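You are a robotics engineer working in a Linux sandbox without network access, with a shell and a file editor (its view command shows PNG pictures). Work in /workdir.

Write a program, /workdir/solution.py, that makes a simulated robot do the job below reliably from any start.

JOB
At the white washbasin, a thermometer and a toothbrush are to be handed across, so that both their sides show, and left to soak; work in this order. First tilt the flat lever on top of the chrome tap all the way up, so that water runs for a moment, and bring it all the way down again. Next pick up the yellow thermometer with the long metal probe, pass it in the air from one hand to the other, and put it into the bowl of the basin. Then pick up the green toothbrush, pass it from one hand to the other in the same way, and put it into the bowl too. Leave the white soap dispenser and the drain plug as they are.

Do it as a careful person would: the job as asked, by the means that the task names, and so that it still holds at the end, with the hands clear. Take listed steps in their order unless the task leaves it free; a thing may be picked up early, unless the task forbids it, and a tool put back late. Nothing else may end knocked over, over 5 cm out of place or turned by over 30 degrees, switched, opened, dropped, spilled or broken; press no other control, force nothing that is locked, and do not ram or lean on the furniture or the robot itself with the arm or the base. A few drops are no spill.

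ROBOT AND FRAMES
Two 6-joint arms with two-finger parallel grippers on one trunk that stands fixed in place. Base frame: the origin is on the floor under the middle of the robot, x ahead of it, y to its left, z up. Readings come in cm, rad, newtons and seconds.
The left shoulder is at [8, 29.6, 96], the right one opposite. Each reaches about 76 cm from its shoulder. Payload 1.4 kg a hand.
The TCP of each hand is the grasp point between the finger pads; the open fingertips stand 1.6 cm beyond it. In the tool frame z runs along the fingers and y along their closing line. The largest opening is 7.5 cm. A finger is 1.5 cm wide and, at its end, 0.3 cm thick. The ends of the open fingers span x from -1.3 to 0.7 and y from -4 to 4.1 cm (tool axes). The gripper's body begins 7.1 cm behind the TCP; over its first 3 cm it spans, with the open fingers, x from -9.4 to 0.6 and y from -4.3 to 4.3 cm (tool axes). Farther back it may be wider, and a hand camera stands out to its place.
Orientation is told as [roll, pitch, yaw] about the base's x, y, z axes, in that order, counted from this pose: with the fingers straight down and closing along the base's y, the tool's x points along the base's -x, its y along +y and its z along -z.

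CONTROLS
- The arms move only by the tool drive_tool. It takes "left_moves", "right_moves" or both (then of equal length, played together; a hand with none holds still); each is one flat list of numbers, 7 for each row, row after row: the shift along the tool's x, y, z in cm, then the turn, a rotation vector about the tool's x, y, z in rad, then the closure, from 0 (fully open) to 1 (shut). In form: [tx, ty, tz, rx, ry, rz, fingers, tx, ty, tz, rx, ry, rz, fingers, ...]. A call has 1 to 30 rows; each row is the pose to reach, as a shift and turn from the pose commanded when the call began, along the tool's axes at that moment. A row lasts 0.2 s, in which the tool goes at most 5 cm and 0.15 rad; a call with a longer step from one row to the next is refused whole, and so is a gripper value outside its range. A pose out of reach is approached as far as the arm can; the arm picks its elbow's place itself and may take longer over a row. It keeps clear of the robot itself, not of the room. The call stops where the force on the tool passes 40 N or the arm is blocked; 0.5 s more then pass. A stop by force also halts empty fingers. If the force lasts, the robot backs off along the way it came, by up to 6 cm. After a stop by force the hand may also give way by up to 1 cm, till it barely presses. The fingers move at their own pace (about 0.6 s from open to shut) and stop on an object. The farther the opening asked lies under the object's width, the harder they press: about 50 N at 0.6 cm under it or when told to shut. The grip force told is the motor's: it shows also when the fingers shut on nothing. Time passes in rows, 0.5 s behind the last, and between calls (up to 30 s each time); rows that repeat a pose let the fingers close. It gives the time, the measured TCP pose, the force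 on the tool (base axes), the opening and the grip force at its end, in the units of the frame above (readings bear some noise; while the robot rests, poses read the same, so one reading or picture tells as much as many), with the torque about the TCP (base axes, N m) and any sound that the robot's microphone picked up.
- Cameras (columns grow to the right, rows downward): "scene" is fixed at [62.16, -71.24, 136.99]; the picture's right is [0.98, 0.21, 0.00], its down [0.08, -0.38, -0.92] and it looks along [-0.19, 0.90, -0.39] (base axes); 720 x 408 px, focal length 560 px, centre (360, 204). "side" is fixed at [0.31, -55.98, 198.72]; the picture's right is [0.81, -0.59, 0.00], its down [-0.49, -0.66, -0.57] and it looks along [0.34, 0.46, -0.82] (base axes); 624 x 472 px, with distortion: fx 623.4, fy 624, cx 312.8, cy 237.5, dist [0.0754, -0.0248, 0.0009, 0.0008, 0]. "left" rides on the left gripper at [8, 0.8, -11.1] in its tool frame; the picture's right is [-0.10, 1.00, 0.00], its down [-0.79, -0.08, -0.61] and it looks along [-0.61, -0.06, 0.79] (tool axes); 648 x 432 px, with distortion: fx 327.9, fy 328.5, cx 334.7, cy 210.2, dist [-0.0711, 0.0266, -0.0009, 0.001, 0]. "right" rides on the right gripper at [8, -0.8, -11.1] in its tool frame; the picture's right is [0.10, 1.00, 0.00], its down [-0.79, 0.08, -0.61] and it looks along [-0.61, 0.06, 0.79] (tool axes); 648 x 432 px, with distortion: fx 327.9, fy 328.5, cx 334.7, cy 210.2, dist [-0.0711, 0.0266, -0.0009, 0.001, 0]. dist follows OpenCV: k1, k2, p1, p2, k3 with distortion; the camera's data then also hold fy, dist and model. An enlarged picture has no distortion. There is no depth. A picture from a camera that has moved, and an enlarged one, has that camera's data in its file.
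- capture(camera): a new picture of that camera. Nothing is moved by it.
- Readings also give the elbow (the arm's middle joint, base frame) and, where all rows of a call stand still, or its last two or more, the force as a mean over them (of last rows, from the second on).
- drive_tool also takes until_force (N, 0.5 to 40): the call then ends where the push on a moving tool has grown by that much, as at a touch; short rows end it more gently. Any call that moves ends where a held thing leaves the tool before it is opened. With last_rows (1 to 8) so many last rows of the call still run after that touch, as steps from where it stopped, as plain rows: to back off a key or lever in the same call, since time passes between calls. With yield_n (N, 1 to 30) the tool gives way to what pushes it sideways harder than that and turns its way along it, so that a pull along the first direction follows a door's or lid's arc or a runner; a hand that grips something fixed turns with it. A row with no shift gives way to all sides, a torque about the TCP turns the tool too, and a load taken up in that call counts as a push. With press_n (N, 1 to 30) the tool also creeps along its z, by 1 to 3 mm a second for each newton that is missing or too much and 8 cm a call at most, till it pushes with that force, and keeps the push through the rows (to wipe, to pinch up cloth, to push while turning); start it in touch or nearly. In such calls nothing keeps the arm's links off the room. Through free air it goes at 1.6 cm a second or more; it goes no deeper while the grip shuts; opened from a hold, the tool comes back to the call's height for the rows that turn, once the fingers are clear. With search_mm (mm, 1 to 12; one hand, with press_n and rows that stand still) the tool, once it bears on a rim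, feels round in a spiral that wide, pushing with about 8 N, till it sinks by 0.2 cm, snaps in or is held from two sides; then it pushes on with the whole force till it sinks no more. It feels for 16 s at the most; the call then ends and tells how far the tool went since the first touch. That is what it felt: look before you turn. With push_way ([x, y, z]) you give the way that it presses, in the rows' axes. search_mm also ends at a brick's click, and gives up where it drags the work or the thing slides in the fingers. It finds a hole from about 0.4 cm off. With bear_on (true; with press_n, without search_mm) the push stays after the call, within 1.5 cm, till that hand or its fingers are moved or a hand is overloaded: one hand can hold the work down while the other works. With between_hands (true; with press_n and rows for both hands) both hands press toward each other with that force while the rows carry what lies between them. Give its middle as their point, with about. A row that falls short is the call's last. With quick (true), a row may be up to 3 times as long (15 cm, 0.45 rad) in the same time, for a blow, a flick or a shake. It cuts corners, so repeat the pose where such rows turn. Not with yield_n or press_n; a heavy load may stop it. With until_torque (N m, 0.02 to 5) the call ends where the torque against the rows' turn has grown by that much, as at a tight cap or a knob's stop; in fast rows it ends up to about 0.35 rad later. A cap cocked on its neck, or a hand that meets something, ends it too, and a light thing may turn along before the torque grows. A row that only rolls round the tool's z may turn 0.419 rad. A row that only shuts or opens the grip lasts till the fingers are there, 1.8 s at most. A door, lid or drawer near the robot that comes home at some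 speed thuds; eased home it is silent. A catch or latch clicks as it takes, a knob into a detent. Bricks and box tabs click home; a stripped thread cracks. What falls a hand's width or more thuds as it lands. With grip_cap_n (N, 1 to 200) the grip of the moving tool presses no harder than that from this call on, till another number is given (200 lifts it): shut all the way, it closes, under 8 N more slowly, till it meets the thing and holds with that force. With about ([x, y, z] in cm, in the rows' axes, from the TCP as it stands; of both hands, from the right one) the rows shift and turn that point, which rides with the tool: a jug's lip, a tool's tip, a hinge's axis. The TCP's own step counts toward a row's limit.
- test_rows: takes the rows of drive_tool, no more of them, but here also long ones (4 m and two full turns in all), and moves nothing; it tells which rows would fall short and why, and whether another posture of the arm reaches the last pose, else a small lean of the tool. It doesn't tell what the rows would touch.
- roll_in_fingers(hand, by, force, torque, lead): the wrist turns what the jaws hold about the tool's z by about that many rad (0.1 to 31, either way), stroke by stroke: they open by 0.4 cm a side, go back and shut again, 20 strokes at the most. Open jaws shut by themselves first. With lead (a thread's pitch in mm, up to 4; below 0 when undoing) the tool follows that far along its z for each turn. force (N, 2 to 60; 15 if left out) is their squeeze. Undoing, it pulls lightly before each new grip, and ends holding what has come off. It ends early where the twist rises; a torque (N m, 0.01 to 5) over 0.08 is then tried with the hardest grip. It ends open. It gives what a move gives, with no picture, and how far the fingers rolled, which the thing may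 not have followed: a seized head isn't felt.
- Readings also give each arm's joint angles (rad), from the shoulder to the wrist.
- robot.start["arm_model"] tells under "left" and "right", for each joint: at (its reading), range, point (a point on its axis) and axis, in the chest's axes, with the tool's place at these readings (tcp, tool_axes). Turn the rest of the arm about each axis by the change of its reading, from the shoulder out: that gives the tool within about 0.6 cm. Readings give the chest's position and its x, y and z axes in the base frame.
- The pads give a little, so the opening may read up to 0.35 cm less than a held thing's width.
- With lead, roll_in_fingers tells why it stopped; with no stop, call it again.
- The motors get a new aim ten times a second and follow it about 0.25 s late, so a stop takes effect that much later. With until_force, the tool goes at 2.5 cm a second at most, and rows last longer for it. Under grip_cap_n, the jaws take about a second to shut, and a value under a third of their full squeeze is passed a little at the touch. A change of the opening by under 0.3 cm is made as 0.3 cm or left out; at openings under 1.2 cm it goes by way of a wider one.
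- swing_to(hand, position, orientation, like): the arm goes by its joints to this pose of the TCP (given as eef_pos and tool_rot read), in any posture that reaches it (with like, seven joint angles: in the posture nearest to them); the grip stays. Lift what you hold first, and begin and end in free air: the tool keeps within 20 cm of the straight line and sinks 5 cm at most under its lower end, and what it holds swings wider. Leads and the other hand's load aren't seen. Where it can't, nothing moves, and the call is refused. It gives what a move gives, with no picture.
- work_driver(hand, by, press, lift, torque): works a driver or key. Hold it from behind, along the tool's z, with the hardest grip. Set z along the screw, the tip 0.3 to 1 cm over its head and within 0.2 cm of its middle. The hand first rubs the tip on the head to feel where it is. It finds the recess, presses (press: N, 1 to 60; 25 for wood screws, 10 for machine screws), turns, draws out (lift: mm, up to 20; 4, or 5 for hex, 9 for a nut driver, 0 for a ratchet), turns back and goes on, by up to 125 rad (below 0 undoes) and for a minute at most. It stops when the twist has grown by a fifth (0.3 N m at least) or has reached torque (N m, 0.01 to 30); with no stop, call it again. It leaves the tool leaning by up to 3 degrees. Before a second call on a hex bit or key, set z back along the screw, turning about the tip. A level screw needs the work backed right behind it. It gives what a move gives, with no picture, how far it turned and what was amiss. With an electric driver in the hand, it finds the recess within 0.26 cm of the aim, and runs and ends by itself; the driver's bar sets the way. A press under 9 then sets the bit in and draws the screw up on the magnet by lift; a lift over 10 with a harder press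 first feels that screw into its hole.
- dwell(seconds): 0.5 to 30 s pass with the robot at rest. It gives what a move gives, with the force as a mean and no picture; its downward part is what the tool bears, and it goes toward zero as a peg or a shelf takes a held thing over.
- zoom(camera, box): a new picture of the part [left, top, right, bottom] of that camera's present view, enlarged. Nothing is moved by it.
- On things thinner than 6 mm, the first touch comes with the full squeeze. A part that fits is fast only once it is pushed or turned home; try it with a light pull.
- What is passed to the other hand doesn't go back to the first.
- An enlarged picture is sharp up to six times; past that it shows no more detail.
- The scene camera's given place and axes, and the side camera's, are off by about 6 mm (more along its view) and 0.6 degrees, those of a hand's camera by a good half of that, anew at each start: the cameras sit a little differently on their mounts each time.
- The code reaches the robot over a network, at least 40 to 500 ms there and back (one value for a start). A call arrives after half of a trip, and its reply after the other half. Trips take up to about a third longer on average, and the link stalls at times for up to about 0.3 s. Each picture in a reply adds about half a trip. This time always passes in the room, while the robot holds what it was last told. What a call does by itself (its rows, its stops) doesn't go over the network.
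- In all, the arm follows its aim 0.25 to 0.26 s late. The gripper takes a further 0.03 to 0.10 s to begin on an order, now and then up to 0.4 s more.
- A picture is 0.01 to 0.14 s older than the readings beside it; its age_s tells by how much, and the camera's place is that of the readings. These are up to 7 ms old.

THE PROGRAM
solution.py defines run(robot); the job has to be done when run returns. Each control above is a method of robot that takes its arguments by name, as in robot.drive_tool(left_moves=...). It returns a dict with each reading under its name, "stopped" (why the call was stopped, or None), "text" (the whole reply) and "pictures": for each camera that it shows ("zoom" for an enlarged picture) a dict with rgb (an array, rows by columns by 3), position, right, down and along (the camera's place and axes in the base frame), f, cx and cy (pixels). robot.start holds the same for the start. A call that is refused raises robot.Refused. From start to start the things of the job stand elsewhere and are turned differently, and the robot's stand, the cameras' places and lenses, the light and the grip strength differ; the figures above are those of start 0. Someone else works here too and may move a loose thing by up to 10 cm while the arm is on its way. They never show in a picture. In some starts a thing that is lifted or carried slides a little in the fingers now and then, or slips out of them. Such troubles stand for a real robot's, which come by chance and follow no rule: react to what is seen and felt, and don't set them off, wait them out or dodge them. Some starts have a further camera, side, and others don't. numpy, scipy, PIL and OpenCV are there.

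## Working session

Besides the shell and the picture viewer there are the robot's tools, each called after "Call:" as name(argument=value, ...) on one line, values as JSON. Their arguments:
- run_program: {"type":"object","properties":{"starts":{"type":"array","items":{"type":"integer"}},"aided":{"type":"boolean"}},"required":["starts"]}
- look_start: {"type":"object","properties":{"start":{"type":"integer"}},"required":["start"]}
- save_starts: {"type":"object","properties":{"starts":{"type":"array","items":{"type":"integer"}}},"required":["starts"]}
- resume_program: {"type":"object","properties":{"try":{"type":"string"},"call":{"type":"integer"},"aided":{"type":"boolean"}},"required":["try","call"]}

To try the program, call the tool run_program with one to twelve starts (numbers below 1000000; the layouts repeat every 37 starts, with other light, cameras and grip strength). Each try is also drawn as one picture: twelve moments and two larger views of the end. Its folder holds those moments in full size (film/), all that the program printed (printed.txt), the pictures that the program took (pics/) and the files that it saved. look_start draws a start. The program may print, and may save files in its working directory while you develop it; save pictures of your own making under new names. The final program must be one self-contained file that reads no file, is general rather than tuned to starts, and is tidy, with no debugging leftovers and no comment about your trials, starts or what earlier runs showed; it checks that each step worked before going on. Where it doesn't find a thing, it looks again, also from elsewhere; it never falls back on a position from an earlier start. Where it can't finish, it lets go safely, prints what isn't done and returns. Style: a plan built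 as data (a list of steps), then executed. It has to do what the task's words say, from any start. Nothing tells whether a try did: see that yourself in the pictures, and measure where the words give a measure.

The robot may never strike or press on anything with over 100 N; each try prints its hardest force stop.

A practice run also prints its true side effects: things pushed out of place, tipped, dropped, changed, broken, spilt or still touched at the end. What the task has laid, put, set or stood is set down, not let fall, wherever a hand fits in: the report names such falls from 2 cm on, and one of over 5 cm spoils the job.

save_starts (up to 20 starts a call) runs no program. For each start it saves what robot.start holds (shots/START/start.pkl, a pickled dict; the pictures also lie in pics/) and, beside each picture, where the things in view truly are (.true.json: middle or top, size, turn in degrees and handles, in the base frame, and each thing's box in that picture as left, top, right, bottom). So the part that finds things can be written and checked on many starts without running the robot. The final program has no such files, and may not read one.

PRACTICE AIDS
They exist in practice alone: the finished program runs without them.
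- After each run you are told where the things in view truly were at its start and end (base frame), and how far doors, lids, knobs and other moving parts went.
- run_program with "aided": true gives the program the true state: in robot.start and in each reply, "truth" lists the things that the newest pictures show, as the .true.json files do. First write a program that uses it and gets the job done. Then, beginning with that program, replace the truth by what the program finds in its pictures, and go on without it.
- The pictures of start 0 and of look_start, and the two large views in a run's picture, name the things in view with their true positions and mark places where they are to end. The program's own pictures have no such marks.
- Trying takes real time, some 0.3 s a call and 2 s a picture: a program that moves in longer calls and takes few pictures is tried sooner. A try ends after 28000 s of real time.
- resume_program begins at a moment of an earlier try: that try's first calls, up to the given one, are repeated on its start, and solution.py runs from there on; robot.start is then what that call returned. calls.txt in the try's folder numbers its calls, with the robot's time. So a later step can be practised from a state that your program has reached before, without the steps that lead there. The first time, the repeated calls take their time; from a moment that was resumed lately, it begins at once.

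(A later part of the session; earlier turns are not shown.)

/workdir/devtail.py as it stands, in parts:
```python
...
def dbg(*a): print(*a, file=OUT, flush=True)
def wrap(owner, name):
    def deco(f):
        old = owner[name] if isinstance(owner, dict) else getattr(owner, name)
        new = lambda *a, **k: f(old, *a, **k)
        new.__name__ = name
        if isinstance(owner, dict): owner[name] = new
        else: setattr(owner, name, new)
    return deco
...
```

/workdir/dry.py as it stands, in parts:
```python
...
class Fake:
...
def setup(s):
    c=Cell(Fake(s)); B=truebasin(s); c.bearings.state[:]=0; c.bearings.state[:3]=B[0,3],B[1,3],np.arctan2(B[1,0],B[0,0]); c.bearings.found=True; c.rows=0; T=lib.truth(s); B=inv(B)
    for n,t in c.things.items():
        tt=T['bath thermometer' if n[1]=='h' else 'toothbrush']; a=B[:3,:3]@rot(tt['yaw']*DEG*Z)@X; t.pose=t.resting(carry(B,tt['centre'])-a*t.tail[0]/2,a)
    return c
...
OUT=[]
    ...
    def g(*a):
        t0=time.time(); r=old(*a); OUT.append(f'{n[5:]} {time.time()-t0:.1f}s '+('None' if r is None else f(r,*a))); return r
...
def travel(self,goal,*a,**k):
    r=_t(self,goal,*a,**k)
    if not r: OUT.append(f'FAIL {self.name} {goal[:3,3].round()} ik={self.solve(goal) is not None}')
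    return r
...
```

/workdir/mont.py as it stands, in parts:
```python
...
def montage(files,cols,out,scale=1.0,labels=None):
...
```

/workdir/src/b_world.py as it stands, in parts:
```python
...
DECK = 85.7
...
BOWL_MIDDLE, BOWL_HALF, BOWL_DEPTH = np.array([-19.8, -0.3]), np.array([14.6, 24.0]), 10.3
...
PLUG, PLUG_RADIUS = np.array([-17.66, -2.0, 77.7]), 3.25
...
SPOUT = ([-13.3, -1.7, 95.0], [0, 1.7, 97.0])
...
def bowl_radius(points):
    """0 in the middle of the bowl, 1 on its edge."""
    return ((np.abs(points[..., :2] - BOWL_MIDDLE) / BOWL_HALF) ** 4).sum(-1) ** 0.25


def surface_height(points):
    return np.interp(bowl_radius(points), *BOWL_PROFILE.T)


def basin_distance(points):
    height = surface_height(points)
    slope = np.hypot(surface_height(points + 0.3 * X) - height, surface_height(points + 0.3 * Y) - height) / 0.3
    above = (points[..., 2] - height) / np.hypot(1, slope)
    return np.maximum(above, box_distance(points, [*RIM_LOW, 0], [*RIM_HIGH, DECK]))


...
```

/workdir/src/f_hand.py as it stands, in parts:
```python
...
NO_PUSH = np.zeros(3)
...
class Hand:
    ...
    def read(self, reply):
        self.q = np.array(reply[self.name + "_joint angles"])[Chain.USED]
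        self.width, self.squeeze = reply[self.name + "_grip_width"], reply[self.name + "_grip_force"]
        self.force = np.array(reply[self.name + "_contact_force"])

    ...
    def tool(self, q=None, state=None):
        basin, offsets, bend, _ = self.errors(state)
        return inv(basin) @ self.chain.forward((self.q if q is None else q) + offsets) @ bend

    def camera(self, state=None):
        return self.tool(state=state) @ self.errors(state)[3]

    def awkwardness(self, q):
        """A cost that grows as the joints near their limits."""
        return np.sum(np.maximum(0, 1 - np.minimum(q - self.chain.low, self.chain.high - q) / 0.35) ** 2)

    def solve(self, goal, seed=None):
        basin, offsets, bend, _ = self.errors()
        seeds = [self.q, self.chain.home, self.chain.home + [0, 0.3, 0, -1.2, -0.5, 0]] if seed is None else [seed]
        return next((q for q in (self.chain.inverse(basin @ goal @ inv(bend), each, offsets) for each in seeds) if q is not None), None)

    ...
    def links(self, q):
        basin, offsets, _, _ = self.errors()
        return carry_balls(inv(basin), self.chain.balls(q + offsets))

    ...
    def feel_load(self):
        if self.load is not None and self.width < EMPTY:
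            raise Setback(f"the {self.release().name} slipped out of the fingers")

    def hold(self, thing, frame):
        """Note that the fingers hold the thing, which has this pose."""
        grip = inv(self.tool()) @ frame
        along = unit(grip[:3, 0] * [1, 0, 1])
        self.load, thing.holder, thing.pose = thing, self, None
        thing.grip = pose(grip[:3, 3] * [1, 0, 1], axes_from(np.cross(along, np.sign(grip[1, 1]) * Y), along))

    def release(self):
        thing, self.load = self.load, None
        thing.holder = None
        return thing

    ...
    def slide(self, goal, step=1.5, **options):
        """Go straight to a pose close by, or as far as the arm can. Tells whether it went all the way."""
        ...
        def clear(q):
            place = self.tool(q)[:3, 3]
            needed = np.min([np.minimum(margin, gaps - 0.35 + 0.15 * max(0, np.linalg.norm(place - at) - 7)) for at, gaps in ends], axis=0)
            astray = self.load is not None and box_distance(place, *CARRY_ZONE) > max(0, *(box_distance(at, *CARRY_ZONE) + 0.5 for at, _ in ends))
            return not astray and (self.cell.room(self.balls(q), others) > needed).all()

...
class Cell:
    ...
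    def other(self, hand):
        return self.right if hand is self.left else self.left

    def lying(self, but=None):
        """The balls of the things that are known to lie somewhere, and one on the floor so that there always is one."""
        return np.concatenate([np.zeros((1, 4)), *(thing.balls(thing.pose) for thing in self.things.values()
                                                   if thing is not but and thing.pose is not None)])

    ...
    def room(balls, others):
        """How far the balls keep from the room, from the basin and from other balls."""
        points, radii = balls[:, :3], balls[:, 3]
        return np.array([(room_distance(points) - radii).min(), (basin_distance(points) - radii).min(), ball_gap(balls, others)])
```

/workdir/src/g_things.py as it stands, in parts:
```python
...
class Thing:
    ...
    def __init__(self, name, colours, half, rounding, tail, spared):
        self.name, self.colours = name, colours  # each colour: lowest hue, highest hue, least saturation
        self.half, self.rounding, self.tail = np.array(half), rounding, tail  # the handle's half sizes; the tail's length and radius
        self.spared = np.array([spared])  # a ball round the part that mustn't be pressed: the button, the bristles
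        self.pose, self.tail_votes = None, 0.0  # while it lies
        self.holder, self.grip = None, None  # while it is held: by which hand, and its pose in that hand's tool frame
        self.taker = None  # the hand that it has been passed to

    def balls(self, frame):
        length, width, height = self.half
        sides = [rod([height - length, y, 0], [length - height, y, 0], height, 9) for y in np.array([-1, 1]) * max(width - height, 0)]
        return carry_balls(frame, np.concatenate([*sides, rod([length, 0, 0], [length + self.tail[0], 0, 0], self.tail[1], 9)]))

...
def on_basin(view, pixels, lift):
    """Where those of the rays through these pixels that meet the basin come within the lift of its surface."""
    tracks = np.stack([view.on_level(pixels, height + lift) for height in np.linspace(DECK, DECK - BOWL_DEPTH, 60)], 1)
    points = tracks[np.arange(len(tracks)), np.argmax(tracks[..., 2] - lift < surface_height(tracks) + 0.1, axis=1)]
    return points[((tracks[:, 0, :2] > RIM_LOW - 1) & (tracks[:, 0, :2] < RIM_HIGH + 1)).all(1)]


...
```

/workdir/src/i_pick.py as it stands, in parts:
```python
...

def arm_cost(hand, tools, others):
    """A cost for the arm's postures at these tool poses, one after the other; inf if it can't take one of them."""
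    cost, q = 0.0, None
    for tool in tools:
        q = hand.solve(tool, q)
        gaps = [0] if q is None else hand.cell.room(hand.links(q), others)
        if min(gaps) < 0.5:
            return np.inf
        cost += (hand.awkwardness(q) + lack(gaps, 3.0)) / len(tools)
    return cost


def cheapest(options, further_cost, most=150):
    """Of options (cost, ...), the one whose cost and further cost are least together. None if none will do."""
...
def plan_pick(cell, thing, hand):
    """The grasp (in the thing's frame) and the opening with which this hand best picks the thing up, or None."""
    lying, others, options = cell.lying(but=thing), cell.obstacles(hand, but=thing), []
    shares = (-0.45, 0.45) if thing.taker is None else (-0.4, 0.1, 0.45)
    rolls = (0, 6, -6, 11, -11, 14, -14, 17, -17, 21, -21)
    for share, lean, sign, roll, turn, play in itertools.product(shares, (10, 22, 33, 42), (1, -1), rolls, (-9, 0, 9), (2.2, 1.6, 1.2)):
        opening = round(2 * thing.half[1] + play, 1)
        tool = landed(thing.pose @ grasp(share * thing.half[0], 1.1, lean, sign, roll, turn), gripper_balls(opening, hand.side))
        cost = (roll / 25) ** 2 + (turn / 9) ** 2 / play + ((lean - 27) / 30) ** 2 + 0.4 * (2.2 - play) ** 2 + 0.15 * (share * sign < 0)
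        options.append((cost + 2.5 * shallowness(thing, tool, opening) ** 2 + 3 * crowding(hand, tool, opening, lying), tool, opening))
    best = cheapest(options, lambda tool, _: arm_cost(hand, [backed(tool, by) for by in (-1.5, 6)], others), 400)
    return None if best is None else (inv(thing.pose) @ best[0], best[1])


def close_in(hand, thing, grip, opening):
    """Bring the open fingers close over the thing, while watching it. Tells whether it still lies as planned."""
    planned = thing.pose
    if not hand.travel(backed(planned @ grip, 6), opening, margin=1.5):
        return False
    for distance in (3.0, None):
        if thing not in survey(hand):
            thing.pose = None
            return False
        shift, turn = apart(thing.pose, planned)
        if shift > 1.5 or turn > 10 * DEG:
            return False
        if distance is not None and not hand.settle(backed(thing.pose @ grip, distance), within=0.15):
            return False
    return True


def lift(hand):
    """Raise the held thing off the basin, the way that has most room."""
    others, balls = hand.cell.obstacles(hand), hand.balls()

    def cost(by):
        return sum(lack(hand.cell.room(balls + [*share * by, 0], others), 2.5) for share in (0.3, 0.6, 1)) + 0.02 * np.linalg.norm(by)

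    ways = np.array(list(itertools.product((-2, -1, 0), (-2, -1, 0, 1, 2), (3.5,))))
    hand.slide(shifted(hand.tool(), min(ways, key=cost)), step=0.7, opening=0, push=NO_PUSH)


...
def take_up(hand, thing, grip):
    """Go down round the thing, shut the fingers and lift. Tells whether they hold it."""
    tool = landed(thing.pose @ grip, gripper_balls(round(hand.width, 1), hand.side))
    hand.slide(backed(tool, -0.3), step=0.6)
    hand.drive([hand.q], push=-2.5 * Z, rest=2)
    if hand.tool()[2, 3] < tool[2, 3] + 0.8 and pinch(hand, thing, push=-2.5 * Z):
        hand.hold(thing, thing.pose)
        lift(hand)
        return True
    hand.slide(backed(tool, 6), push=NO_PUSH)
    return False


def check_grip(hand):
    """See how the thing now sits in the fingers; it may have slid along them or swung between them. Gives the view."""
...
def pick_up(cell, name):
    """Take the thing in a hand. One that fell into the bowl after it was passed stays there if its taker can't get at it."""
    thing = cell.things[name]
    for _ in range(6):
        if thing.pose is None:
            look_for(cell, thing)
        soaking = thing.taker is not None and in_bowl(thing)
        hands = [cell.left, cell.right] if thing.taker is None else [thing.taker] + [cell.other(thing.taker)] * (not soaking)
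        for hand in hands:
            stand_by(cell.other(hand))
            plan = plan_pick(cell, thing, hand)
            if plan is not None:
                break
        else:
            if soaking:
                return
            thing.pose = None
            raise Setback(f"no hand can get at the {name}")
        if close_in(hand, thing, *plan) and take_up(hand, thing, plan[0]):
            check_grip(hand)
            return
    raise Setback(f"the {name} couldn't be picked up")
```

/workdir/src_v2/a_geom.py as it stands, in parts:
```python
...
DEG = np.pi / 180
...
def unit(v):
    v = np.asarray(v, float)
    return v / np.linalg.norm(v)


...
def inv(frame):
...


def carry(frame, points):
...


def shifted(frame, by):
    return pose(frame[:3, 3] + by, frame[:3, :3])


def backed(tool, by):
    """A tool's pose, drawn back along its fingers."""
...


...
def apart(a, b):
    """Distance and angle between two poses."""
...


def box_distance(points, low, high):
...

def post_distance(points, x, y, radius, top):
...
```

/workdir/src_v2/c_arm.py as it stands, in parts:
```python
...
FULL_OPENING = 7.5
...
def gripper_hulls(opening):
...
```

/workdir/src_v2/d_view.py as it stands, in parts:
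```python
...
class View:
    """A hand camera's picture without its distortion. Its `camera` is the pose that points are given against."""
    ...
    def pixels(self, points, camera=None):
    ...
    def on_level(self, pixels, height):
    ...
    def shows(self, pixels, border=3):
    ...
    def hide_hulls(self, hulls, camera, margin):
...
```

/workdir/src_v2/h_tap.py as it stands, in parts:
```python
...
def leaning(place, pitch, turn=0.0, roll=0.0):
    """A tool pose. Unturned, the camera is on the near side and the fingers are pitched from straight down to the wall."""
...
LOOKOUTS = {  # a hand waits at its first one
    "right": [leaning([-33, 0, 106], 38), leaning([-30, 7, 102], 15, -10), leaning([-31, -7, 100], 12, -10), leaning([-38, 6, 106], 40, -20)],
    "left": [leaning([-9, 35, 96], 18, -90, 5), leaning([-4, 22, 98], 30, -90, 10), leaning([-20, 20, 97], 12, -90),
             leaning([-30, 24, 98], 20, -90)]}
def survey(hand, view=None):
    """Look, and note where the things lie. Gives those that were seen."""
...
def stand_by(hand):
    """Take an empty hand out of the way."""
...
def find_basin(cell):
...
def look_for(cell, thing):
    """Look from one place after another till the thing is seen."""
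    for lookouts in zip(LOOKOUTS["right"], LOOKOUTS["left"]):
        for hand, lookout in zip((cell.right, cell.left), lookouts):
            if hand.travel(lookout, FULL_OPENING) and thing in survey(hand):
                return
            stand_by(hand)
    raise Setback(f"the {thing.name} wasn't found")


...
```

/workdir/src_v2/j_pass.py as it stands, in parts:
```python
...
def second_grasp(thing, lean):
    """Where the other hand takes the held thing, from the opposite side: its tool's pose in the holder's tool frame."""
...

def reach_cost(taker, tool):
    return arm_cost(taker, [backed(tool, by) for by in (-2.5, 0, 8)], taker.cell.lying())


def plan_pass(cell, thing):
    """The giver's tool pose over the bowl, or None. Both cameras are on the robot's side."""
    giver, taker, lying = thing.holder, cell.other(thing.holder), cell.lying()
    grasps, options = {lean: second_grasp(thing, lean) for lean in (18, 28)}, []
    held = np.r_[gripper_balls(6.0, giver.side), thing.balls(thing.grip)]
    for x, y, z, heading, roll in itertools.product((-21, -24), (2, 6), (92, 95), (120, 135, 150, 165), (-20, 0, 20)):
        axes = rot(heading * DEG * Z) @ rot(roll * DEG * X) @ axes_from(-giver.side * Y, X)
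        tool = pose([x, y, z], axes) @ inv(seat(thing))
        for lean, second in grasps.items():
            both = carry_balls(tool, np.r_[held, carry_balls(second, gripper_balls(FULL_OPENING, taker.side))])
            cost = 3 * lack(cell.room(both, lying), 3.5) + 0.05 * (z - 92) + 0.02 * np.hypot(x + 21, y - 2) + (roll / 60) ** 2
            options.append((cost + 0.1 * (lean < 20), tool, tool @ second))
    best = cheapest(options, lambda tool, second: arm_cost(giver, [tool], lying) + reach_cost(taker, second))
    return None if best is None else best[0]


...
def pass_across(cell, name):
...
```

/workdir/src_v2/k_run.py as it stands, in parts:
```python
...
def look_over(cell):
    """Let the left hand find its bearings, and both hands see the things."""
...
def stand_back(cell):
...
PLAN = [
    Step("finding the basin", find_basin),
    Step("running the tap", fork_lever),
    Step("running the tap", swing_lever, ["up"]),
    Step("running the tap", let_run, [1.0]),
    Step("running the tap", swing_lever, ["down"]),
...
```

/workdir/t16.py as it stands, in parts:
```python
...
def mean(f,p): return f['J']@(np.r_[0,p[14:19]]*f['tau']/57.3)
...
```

View /workdir/v/a.png

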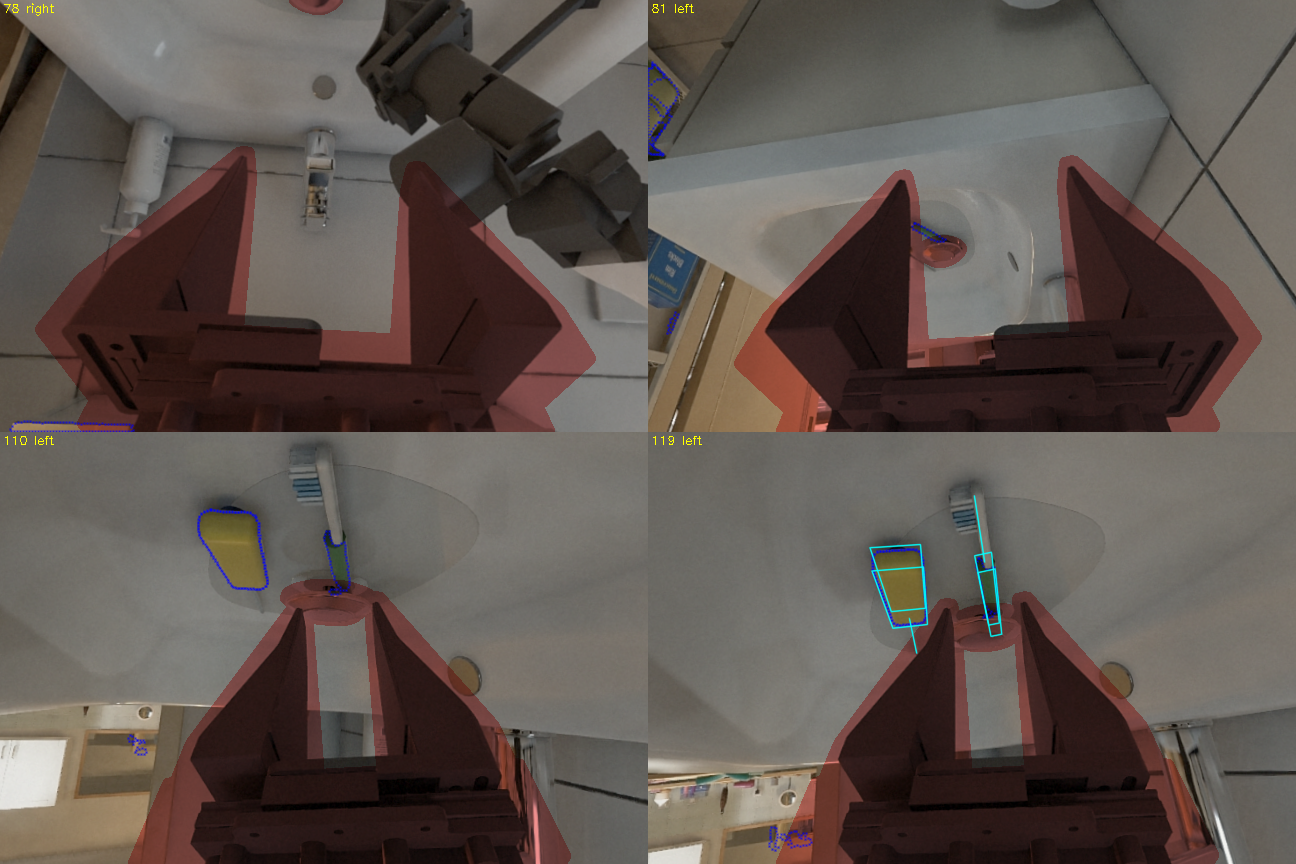

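```bash
cd /workdir && cat > ed.py <<'E'
def sub(f,a,b,n=1):
    f='/workdir/src/'+f if '/' not in f and not f.startswith('dev') else f
    s=open(f).read(); assert s.count(a)>=1,(f,a); open(f,'w').write(s.replace(a,b,n))
E
python3 - <<'E'
from ed import sub
sub('g_things.py','''    tracks = np.stack([view.on_level(pixels, height + lift) for height in np.linspace(DECK, DECK - BOWL_DEPTH, 60)], 1)
''','''    heights = np.linspace(min(DECK, view.camera[2, 3] - 3), DECK - BOWL_DEPTH, 60)
    tracks = np.stack([view.on_level(pixels, height + lift) for height in heights], 1)
''')
sub('h_tap.py','''            if hand.travel(lookout, FULL_OPENING) and thing in survey(hand):
                return
            stand_by(hand)
''','''            stand_by(cell.other(hand))
            if hand.travel(lookout, FULL_OPENING) and thing in survey(hand):
                return
''')
sub('i_pick.py','''def arm_cost(hand, tools, others):
    """A cost for the arm's postures at these tool poses, one after the other; inf if it can't take one of them."""''','''def arm_cost(hand, tools, others, least=0.8):
    """A cost for the arm's postures at these tool poses, one after the other; inf if it can't take one with the least gap."""''')
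sub('i_pick.py','''        if min(gaps) < 0.5:
            return np.inf''','''        if min(gaps) < least:
            return np.inf''')
sub('i_pick.py','''def lift(hand):
''','''def draw_out(hand):
    """If part of the held thing is under the plug's cap, move it out from there by the shortest way."""
    thing = hand.load
    frame = hand.tool() @ thing.grip
    along = np.clip(carry(inv(frame), PLUG)[0], -thing.half[0], thing.half[0] + thing.tail[0])
    nearest = carry(frame, along * X) - PLUG
    lacking = PLUG_RADIUS + (thing.half[1] if along < thing.half[0] + 1 else thing.tail[1]) + 0.8 - np.hypot(*nearest[:2])
    if nearest[2] < 0 < lacking:
        hand.slide(shifted(hand.tool(), lacking * unit(nearest * [1, 1, 0]) + 0.5 * Z), step=0.5, opening=0, push=NO_PUSH)


def lift(hand):
''')
sub('i_pick.py','''        hand.hold(thing, thing.pose)
        lift(hand)''','''        hand.hold(thing, thing.pose)
        draw_out(hand)
        lift(hand)''')
sub('j_pass.py','''def reach_cost(taker, tool):
    return arm_cost(taker, [backed(tool, by) for by in (-2.5, 0, 8)], taker.cell.lying())''','''def reach_cost(taker, tool, least):
    return arm_cost(taker, [backed(tool, by) for by in (-2.5, 0, 8)], taker.cell.lying(), least)''')
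sub('j_pass.py','''arm_cost(giver, [tool], lying) + reach_cost(taker, second))''','''arm_cost(giver, [tool], lying, 2.5) + reach_cost(taker, second, 3.0))''')
E
python3 t35.py runs/012_start64 110 110 f
cat > t36.py <<'E'
exec(open('/workdir/dry.py').read().split("if __name__")[0])
for s in (0,15,24,27,11):
    c=setup(s); line=''
    for h in (c.right,c.left):
        for L in LOOKOUTS[h.name]+([leaning([-5,22,97],30,-90,12),leaning([-5,22,96],30,-90,14),leaning([-6,22,97],30,-90,14)] if h is c.left else []):
            q=h.solve(L); line+=' '+('none' if q is None else f"{c.room(h.balls(q),c.lying()).min():.1f}/{h.awkwardness(q):.1f}")
        line+=' |'
    print(s,line)
E
python3 t36.py; grep -B6 -A6 "travel FAILED" runs/012_start{50,51,93}/dbg.txt | cut -c14-200
```

```text
110 l z82 | therm err [ 0.1 -0.8  0.3] yaw 0 e0.5 b0.2 | tooth err [ 0.4 -1.  -0. ] yaw 1 e0.2 b0.9
0  18.6/0.0 15.4/0.2 none 18.7/0.0 | 4.0/0.0 -0.2/0.0 none 10.6/0.0 1.7/0.0 2.8/0.0 2.7/0.0 |
15  18.6/0.0 15.1/0.1 none 18.7/0.0 | 3.8/0.0 -0.1/0.0 9.6/0.0 10.6/0.0 1.8/0.0 2.9/0.0 2.6/0.0 |
24  18.6/0.0 15.1/0.1 none 18.7/0.0 | 3.8/0.0 -0.1/0.0 9.6/0.0 10.6/0.0 1.8/0.0 2.9/0.0 2.6/0.0 |
27  18.6/0.0 15.4/0.2 none 18.7/0.0 | 4.0/0.0 -0.2/0.0 none 10.6/0.0 1.7/0.0 2.8/0.0 2.7/0.0 |
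11  18.6/0.0 15.4/0.2 none 18.7/0.0 | 3.9/0.0 -0.2/0.0 none 10.6/0.0 1.7/0.0 2.8/0.0 2.7/0.0 |
t50/dbg.txt-  look 35 left 023 32 at [-0.57 13.37 90.65] step [-0.01  0.09  0.06] [-0.1 -0.1  0. ]
t50/dbg.txt-    fit hand 0.92 [-0.14  0.09  0.04] [ 5.  1. -1.] err [-0.01  0.    0.03] yaw -0 tilt 5
t50/dbg.txt-STEP pass_across thermometer call 35 t 80.8
t50/dbg.txt-  plan_pass 0.4s [-21.8   5.   92. ] x[-0.98  0.22  0.02] z[-0.22 -0.98 -0.01]
t50/dbg.txt-  look 38 left 0267 34 at [-21.43   5.    91.35] step [-0.49 -0.01  0.08] [-2.7  1.  -0.1]
t50/dbg.txt-    fit hand 1.00 [ 0.59 -0.01  0.24] [-1. -1.  1.] err [-0.17  0.75  0.4 ] yaw -0 tilt 91
t50/dbg.txt:  travel FAILED right [-25.7  -2.8  90.8] x[-0.51  0.86  0.07] z[0.86 0.51 0.03] False
t50/dbg.txt-  plan_pass 0.4s [-21.6   4.4  95. ] x[-0.98  0.2   0.  ] z[-0.2  -0.98 -0.  ]
t50/dbg.txt-  look 40 left 067 31 at [-21.5    4.46  94.35] step [-0.12  0.03 -0.02] [-0.  -0.1  0. ]
t50/dbg.txt-    fit hand 0.99 [ 0.01 -0.   -0.02] [ 1.  0. -0.] err [-0.18  0.78  0.41] yaw -1 tilt 93
t50/dbg.txt-  look 42 right 012467 50 at [-26.35  -1.27  94.37] step [0.26 0.17 0.12] [0.1 0.9 0.2]
t50/dbg.txt-    fit offer 1.00 [-0.27 -0.1  -0.72] [ 0.  3. -1.] err [-0.68 -0.12  0.15] yaw 2 tilt 93
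t50/dbg.txt-  look 44 right  0 at [-23.04  -1.54  94.43] step [0. 0. 0.] [0. 0. 0.]

t51/dbg.txt-  look 36 left 023 29 at [-0.15 11.53 90.66] step [ 0.09 -0.05  0.11] [0. 0. 0.]
t51/dbg.txt-    fit hand 1.00 [ 0.2   0.01 -0.22] [ 9.  1. -0.] err [-0.06 -0.05  0.15] yaw 1 tilt 3
t51/dbg.txt-STEP pass_across thermometer call 36 t 74.4
t51/dbg.txt-  plan_pass 0.6s [-18.3   6.4  95. ] x[-0.99  0.14  0.  ] z[-0.14 -0.99 -0.  ]
t51/dbg.txt-  look 39 left 0267 33 at [-17.54   6.2   93.86] step [-0.9   0.56  0.25] [-2.2 -0.7 -1. ]
t51/dbg.txt-    fit hand 1.00 [0.11 0.03 0.09] [-2. -2. -0.] err [0.21 0.53 0.47] yaw -2 tilt 97
t51/dbg.txt:  travel FAILED right [-27.    1.6  93.7] x[-0.73  0.69  0.04] z[0.69 0.73 0.04] False
t51/dbg.txt-  plan_pass 1.0s [-18.3   6.4  94.9] x[-0.99  0.11  0.01] z[-0.11 -0.99 -0.  ]
t51/dbg.txt-  look 41 left 0167 39 at [-18.26   6.22  94.45] step [0.   0.03 0.17] [-0.   0.2  0.1]
t51/dbg.txt-    fit hand 1.00 [ 0.02 -0.    0.01] [-0. -0.  0.] err [0.23 0.4  0.31] yaw -3 tilt 99
t51/dbg.txt-  look 43 right 02567 46 at [-28.87   3.26  94.34] step [ 0.3  -0.04  0.04] [ 0.3  1.3 -0. ]
t51/dbg.txt-    fit offer 1.00 [ 0.29 -0.26 -0.37] [ 3.  4. -1.] err [-0.48 -0.08  0.05] yaw 1 tilt 99
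t51/dbg.txt-  look 47 right  0 at [-26.33   4.38  94.32] step [0. 0. 0.] [0. 0. 0.]

t93/dbg.txt-  look 35 left 023 31 at [ 0.82 20.32 90.57] step [0.02 0.17 0.12] [-0.3 -0.   0. ]
t93/dbg.txt-    fit hand 0.95 [-0.03 -0.11 -0.15] [-11.  -0.  -3.] err [0.3  0.16 0.31] yaw 2 tilt 2
t93/dbg.txt-STEP pass_across thermometer call 35 t 72.2
t93/dbg.txt-  plan_pass 0.4s [-21.5   4.6  92. ] x[-0.96  0.26  0.04] z[-0.26 -0.97 -0.02]
t93/dbg.txt-  look 38 left 02467 39 at [-21.21   4.29  91.77] step [-0.3  -0.24  0.19] [-2.3  0.7  0. ]
t93/dbg.txt-    fit hand 0.99 [-0.06 -0.14 -0.11] [-2.  1. -1.] err [-0.15  0.25  0.15] yaw -1 tilt 100
t93/dbg.txt:  travel FAILED right [-25.7  -3.7  91.4] x[-0.52  0.85  0.02] z[0.85 0.52 0.04] False
t93/dbg.txt-  plan_pass 0.3s [-21.5   4.6  91.9] x[-0.97  0.24  0.06] z[-0.24 -0.97 -0.04]
t93/dbg.txt-  look 40 left 0267 40 at [-21.13   4.61  91.25] step [-0.26  0.15 -0.01] [ 0.2 -0.2  0.3]
t93/dbg.txt-    fit hand 0.99 [-0.03 -0.06  0.  ] [-1.  0. -1.] err [-0.22  0.24  0.28] yaw -1 tilt 102
t93/dbg.txt-  look 42 right 01267 46 at [-26.11  -1.07  91.46] step [0.44 0.26 0.29] [ 0.  -0.1  0.5]
t93/dbg.txt-    fit offer 1.00 [-0.19 -0.08 -0.53] [ 0. -1.  0.] err [-0.46  0.12  0.33] yaw 1 tilt 102
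t93/dbg.txt-  look 44 right  0 at [-23.2   -0.77  91.69] step [-0.02  0.    0.03] [0. 0. 0.]
```

```bash
cd /workdir && python3 - <<'E'
from ed import sub
sub('h_tap.py','leaning([-4, 22, 98], 30, -90, 10)','leaning([-5, 22, 96.5], 30, -90, 13)')
E
cat > t37.py <<'E'
exec(open('/workdir/dry.py').read().split("if __name__")[0])
_r=reach_across
def reach_across(g,t):
    r=_r(g,t); m=lambda h:np.minimum(h.q-h.chain.low,h.chain.high-h.q)
    OUT.append(f"\n      giver z{g.tool()[:3,2]} m{m(g).min():.2f}@{m(g).argmin()} room {g.cell.room(g.links(g.q),g.cell.lying())[:2]} taker q{t.q} m{m(t).min():.2f}@{m(t).argmin()} room {t.cell.room(t.links(t.q),t.cell.lying())[:2]} lean {np.arcsin(abs(t.tool()[:3,2]@(g.tool()@g.load.grip)[:3,0]))/DEG:.0f}\n"); return r
for s in map(int,sys.argv[1:]):
    c=setup(s); print(s); find_basin(c); look_over(c)
    if s==0: print(c.right.chain.low,c.right.chain.high)
    for n in c.things:
        c.w=2*c.things[n].half[1]; pick_up(c,n); pass_across(c,n); print('   ',' | '.join(OUT),end=''); OUT.clear(); t=c.things[n]; t.holder.release(); stand_back(c)
E
python3 t37.py 0 13 14 19 27 24
```

```text
0
[-2.58 -1.54  0.03 -1.54  0.03 -2.06] [3.02 2.06 3.05 1.54 3.11 2.06]Traceback (most recent call last):
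  File "/workdir/t37.py", line 10, in <module>
    c.w=2*c.things[n].half[1]; pick_up(c,n); pass_across(c,n); print('   ',' | '.join(OUT),end=''); OUT.clear(); t=c.things[n]; t.holder.release(); stand_back(c)
                                             ~~~~~~~~~~~^^^^^
  File "/workdir/src/j_pass.py", line 71, in pass_across
    frame = reach_across(giver, taker)
  File "/workdir/t37.py", line 4, in reach_across
    r=_r(g,t); m=lambda h:np.minimum(h.q-h.chain.low,h.chain.high-h.q)
  File "/workdir/src/j_pass.py", line 47, in reach_across
    lean = min((12, 18, 23, 28, 33), key=lambda each: ((each - 26) / 25) ** 2 + reach_cost(taker, giver.tool() @ second_grasp(thing, each)))
  File "/workdir/src/j_pass.py", line 47, in <lambda>
    lean = min((12, 18, 23, 28, 33), key=lambda each: ((each - 26) / 25) ** 2 + reach_cost(taker, giver.tool() @ second_grasp(thing, each)))
                                                                                ~~~~~~~~~~^^^^^^^^^^^^^^^^^^^^^^^^^^^^^^^^^^^^^^^^^^^^^^^^^
TypeError: reach_cost() missing 1 required positional argument: 'least'
```

```bash
cd /workdir && python3 - <<'E'
from ed import sub
sub('j_pass.py','''    lean = min((12, 18, 23, 28, 33), key=lambda each: ((each - 26) / 25) ** 2 + reach_cost(taker, giver.tool() @ second_grasp(thing, each)))
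    for distance in (7.0, 3.5, 0.0):
        giver.feel_load()
        goal = backed(frame @ inv(thing.grip) @ second_grasp(thing, lean), distance)
''','''    options = [(((lean - 26) / 25) ** 2, second_grasp(thing, lean)) for lean in (12, 18, 23, 28, 33)]
    best = cheapest(options, lambda second: reach_cost(taker, giver.tool() @ second, 1.8))
    if best is None:
        return None
    for distance in (7.0, 3.5, 0.0):
        giver.feel_load()
        goal = backed(frame @ inv(thing.grip) @ best[0], distance)
''')
E
python3 t37.py 0 13 14 19 27 24
```

```text
0
[-2.58 -1.54  0.03 -1.54  0.03 -2.06] [3.02 2.06 3.05 1.54 3.11 2.06]
    pick 1.5s l [ 1.6 13. ] off -1.4 sg +1 lean 31 roll  11 turn 9 w4.2 | pass 0.7s [-19.   6.  95.] | 
      giver z[-0.24 -0.97  0.  ] m0.49@5 room [12.5  5. ] taker q[ 0.04  0.7   2.12 -1.24  0.44  1.57] m0.29@3 room [19.73  5.74] lean 23
    pick 0.8s l [-9.3 24.8] off  3.2 sg +1 lean 22 roll   0 turn -0 w3.2 | pass 0.3s [-23.   5.  95.] | 
      giver z[-0.39 -0.92  0.  ] m0.49@5 room [12.99  5.  ] taker q[-0.02  0.83  1.83 -1.08  0.47  1.57] m0.43@4 room [18.37  5.08] lean 28
13
    pick 1.3s l [ 0.7 10.6] off  2.6 sg +1 lean 40 roll   6 turn 9 w4.8 | pass 0.6s [-22.   4.  95.] | 
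      giver z[-0.07 -1.    0.  ] m0.35@3 room [12.73  5.  ] taker q[ 0.06  0.76  1.98 -1.17  0.55  1.57] m0.37@3 room [18.02  5.1 ] lean 28
    pick 0.8s l [-4.7 12.3] off  3.4 sg +1 lean 33 roll   0 turn 0 w3.2 | pass 0.4s [-23.   5.  95.] | 
      giver z[-0.21 -0.98 -0.  ] m0.37@3 room [12.01  5.  ] taker q[ 0.06  0.73  2.03 -1.19  0.55  1.57] m0.34@3 room [18.7   5.22] lean 28
14
    pick 1.0s l [ 2.3 13.4] off -1.5 sg +1 lean 22 roll  17 turn -0 w3.8 | pass 0.6s [-19.   6.  95.] | 
      giver z[-0.14 -0.99 -0.  ] m0.33@3 room [11.  5.] taker q[ 0.11  0.7   2.11 -1.24  0.34  1.57] m0.29@3 room [18.24  5.28] lean 28
    pick 0.8s l [-4.7 10.2] off  3.4 sg +1 lean 33 roll   0 turn 0 w3.2 | pass 0.4s [-23.   5.  95.] | 
      giver z[-0.21 -0.98 -0.  ] m0.37@3 room [12.01  5.  ] taker q[ 0.06  0.74  2.03 -1.19  0.55  1.57] m0.34@3 room [18.69  5.21] lean 28
19
    pick 1.0s l [ 3.  16.8] off  1.4 sg -1 lean 30 roll  17 turn -9 w3.8 | pass 0.5s [-22.   2.  95.] | 
      giver z[-0.25 -0.97 -0.  ] m0.49@5 room [11.5  5. ] taker q[-0.08  0.68  2.15 -1.26  0.41  1.57] m0.27@3 room [21.48  7.34] lean 28
    pick 0.9s l [-2.6 10.8] off  3.4 sg +1 lean 33 roll   0 turn 0 w3.2 | pass 0.4s [-23.   5.  95.] | 
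      giver z[-0.21 -0.98 -0.  ] m0.49@5 room [14.32  5.  ] taker q[-0.02  0.82  1.85 -1.1   0.47  1.57] m0.43@4 room [18.69  5.12] lean 28
27
    pick 1.3s l [ 3.  22.6] off  1.6 sg -1 lean 19 roll  17 turn -9 w3.8 | pass 0.6s [-19.   5.  95.] | 
      giver z[-0.65 -0.76  0.  ] m0.48@4 room [6.46 5.  ] taker q[ 0.08  0.64  2.25 -1.32  0.65  1.57] m0.22@3 room [20.77  6.29] lean 18
    pick 0.8s l [-3.5  9.5] off  3.4 sg +1 lean 33 roll   0 turn 0 w3.2 | pass 0.4s [-23.   5.  95.] | 
      giver z[-0.21 -0.98  0.  ] m0.49@5 room [14.31  5.  ] taker q[-0.02  0.82  1.85 -1.1   0.47  1.57] m0.43@4 room [18.7   5.13] lean 28
24
    pick 0.9s l [ 3.3 13.7] off  2.7 sg +1 lean 42 roll  14 turn 0 w3.8 | pass 0.4s [-22.   5.  95.] | 
      giver z[-0.05 -1.    0.  ] m0.34@3 room [12.82  5.  ] taker q[ 0.06  0.75  1.99 -1.17  0.55  1.57] m0.36@3 room [18.2   5.12] lean 28
    pick 0.8s l [-4.7 14.2] off  3.4 sg +1 lean 33 roll   0 turn 0 w3.2 | pass 0.4s [-23.   5.  95.] | 
      giver z[-0.21 -0.98 -0.  ] m0.37@3 room [12.02  5.  ] taker q[ 0.06  0.74  2.03 -1.19  0.55  1.57] m0.34@3 room [18.69  5.21] lean 28
```

```bash
cd /workdir && cat > t38.py <<'E'
exec(open('/workdir/dry.py').read().split("if __name__")[0])
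cs=[setup(s) for s in (0,15,24,27,11,5)]; c=cs[0]
g=np.stack(np.meshgrid(np.arange(5,-38.1,-1.),np.arange(29,-30,-1.),indexing='ij'),-1); P=np.concatenate([g,surface_height(g)[...,None]+1],-1)
def cover(h,L):
    v=View(c.robot.start['pictures'][h.name]); v.hide_hulls(gripper_hulls(7.5),h.mount,7); v.camera=L@h.mount
    ok=v.shows(v.pixels(P),12)&(carry(inv(v.camera),P)[...,2]>3)
    for t in np.linspace(.02,.9,60):
        Q=P+t*(v.camera[:3,3]-P); ok&=(basin_distance(Q)>0)&(post_distance(Q,0,0,2.35,101.6)>0)&(box_distance(Q,*SPOUT)>0)
    return ok
def reach(name,L):
    out=[]
    for k in cs:
        h=getattr(k,name); q=h.solve(L); out.append(-9 if q is None or h.awkwardness(q)>.3 else k.room(h.balls(q),np.r_[k.lying(),k.other(h).balls(k.other(h).solve(LOOKOUTS[k.other(h).name][0]))]).min())
    return min(out)
if __name__=='__main__':
  ims=[];Ls=[]
  for h in (c.right,c.left):
    for i,L in enumerate(LOOKOUTS[h.name]):
        ok=cover(h,L); im=np.zeros(ok.shape+(3,),np.uint8); im[...,1]=ok*200; im[...,0]=(bowl_radius(P)<1)*160; ims.append(cv2.resize(im,None,fx=6,fy=6,interpolation=0)); Ls.append(f'{h.name}{i} {reach(h.name,L):.1f}')
  montage(ims,4,'v/a.png',1,Ls)
E
python3 t38.py
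```

```text
(no output)
```

View /workdir/v/a.png

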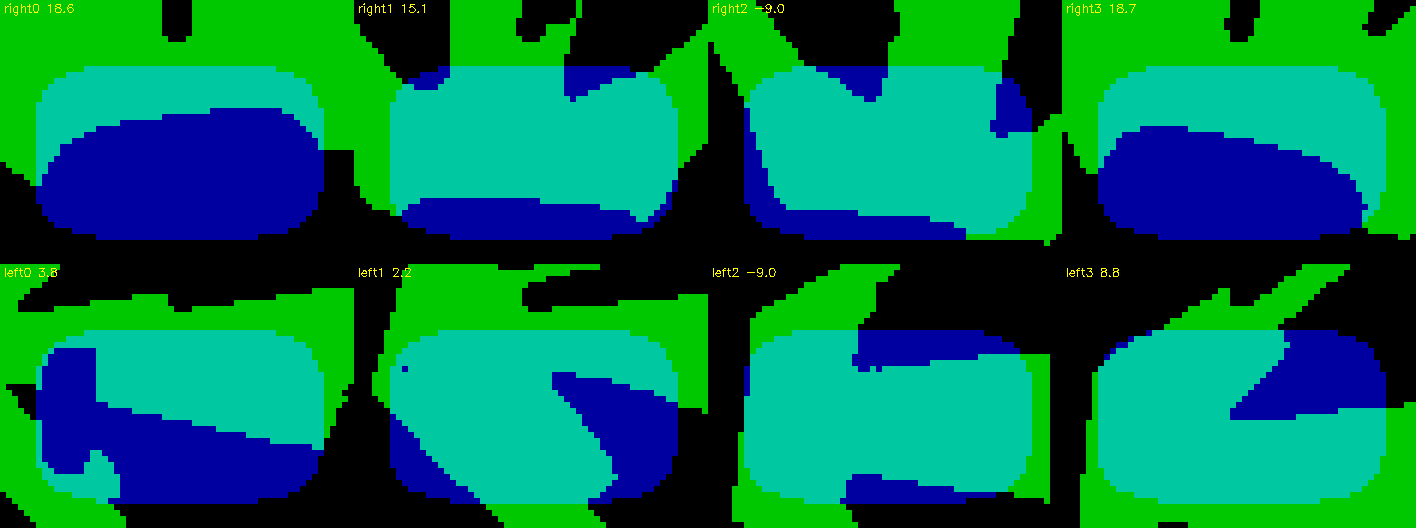

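```bash
cd /workdir && cat > t39.py <<'E'
exec(open('/workdir/t38.py').read().split("\nif __name__")[0])
bowl=bowl_radius(P)<.9
for name,opts in (('right',itertools.product((-30,-26,-22),(-8,-3),(98,101),(8,14,20),(-10,15),(0,))),('left',itertools.product((-20,-17),(16,20,24),(95,97),(14,20,25),(-90,-70),(0,)))):
    res=[]
    for x,y,z,p,t,r in opts:
        L=leaning([x,y,z],p,t,r); m=reach(name,L)
        if m>4: ok=cover(getattr(c,name),L); res.append((round(ok[bowl].mean(),2),round(ok.mean(),2),x,y,z,p,t,round(m,1)))
    print(name,[tuple(map(float,r)) for r in sorted(res,reverse=True)[:6]])
E
python3 t39.py
```

```text
right [(0.78, 0.57, -30.0, -3.0, 98.0, 20.0, 15.0, 11.7), (0.78, 0.54, -30.0, -3.0, 98.0, 20.0, -10.0, 12.8), (0.74, 0.53, -30.0, -8.0, 98.0, 20.0, -10.0, 11.7), (0.73, 0.54, -30.0, -3.0, 101.0, 20.0, -10.0, 14.6), (0.63, 0.47, -26.0, -3.0, 98.0, 20.0, -10.0, 9.7)]
left [(0.93, 0.68, -17.0, 24.0, 97.0, 25.0, -90.0, 8.4), (0.93, 0.66, -20.0, 24.0, 97.0, 25.0, -90.0, 8.5), (0.91, 0.66, -17.0, 24.0, 97.0, 20.0, -90.0, 8.4), (0.9, 0.65, -20.0, 24.0, 97.0, 20.0, -90.0, 8.5), (0.89, 0.6, -17.0, 20.0, 95.0, 20.0, -90.0, 8.0), (0.89, 0.59, -17.0, 20.0, 97.0, 20.0, -90.0, 8.4)]
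```

```bash
cd /workdir && python3 - <<'E'
from ed import sub
sub('h_tap.py','leaning([-31, -7, 100], 12, -10)','leaning([-30, -3, 98], 20, 15)')
sub('h_tap.py','leaning([-20, 20, 97], 12, -90)','leaning([-19, 24, 97], 22, -90)')
sub('g_things.py','''        self.taker = None  # the hand that it has been passed to
''','''        self.taker = None  # the hand that it has been passed to
        self.missed = []  # tool poses with which it wasn't got
''')
sub('i_pick.py','''        options.append((cost + 2.5 * shallowness''','''        cost += 0.6 * sum(np.all(np.less(apart(tool, each), [2, 15 * DEG])) for each in thing.missed)
        options.append((cost + 2.5 * shallowness''')
sub('i_pick.py','''        if close_in(hand, thing, *plan) and take_up(hand, thing, plan[0]):
            check_grip(hand)
            return
''','''        planned = thing.pose
        if close_in(hand, thing, *plan) and take_up(hand, thing, plan[0]):
            check_grip(hand)
            return
        if thing.pose is None or apart(thing.pose, planned)[0] < 1.5:
            thing.missed.append(planned @ plan[0])
''')
E
cat > x4.py <<'E'


# ======== development only: let a thing fall once, to practise the recovery
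_chance = {}
@wrap(Hand, 'drive')
def _(old, self, path, opening=None, push=None, rest=1):
    path = list(path)
    if not _chance:
        g = np.random.default_rng(int(abs(self.cell.robot.start['left_eef_pos'][1] * 100 + self.cell.robot.start['pictures']['left']['f'] * 1000)))
        _chance.update(name=['thermometer', 'toothbrush'][g.integers(2)], giver=g.random() < 0.65, share=g.uniform(0.05, 1), done=False); dbg('DROP PLAN', _chance)
    t = self.load
    if t is not None and not _chance['done'] and t.name == _chance['name'] and (t.taker is None) == _chance['giver'] and len(path) > 11:
        _chance['done'] = True
        old(self, path[:1 + int(len(path) * _chance['share'])], opening, push, 0); dbg('DROP at', self.tool()[:3, 3], self.cell.calls)
        old(self, [self.q], self.width + 0.8, None, 2); old(self, [self.q], 0, None, 3)
    return old(self, path, opening, push, rest)
E
./build.sh devtail.py x4.py && python3 dry.py 0 27 | cut -c1-250
```

```text
0
    pick 2.4s l [ 1.6 13. ] off -1.4 sg +1 lean 31 roll  11 turn 9 w4.2 | pass 1.2s [-19.   6.  95.] | lay 3.8s [-25.   -2.   76.6] 105 f1.1
    pick 1.1s l [-9.3 24.8] off  3.2 sg +1 lean 22 roll   0 turn -0 w3.2 | pass 0.4s [-23.   5.  95.] | lay 5.3s [-19.   10.   77.3] 165 f0.2
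27
    pick 2.3s l [ 3.  22.6] off  1.6 sg -1 lean 19 roll  17 turn -9 w3.8 | pass 0.7s [-19.   5.  95.] | lay 5.2s [-23.5   2.   76.3] -90 f1.0
    pick 1.7s l [-3.5  9.5] off  3.4 sg +1 lean 33 roll   0 turn 0 w3.2 | pass 0.7s [-23.   5.  95.] | lay 4.6s [-28.    0.   76.9] 90 f1.5
```

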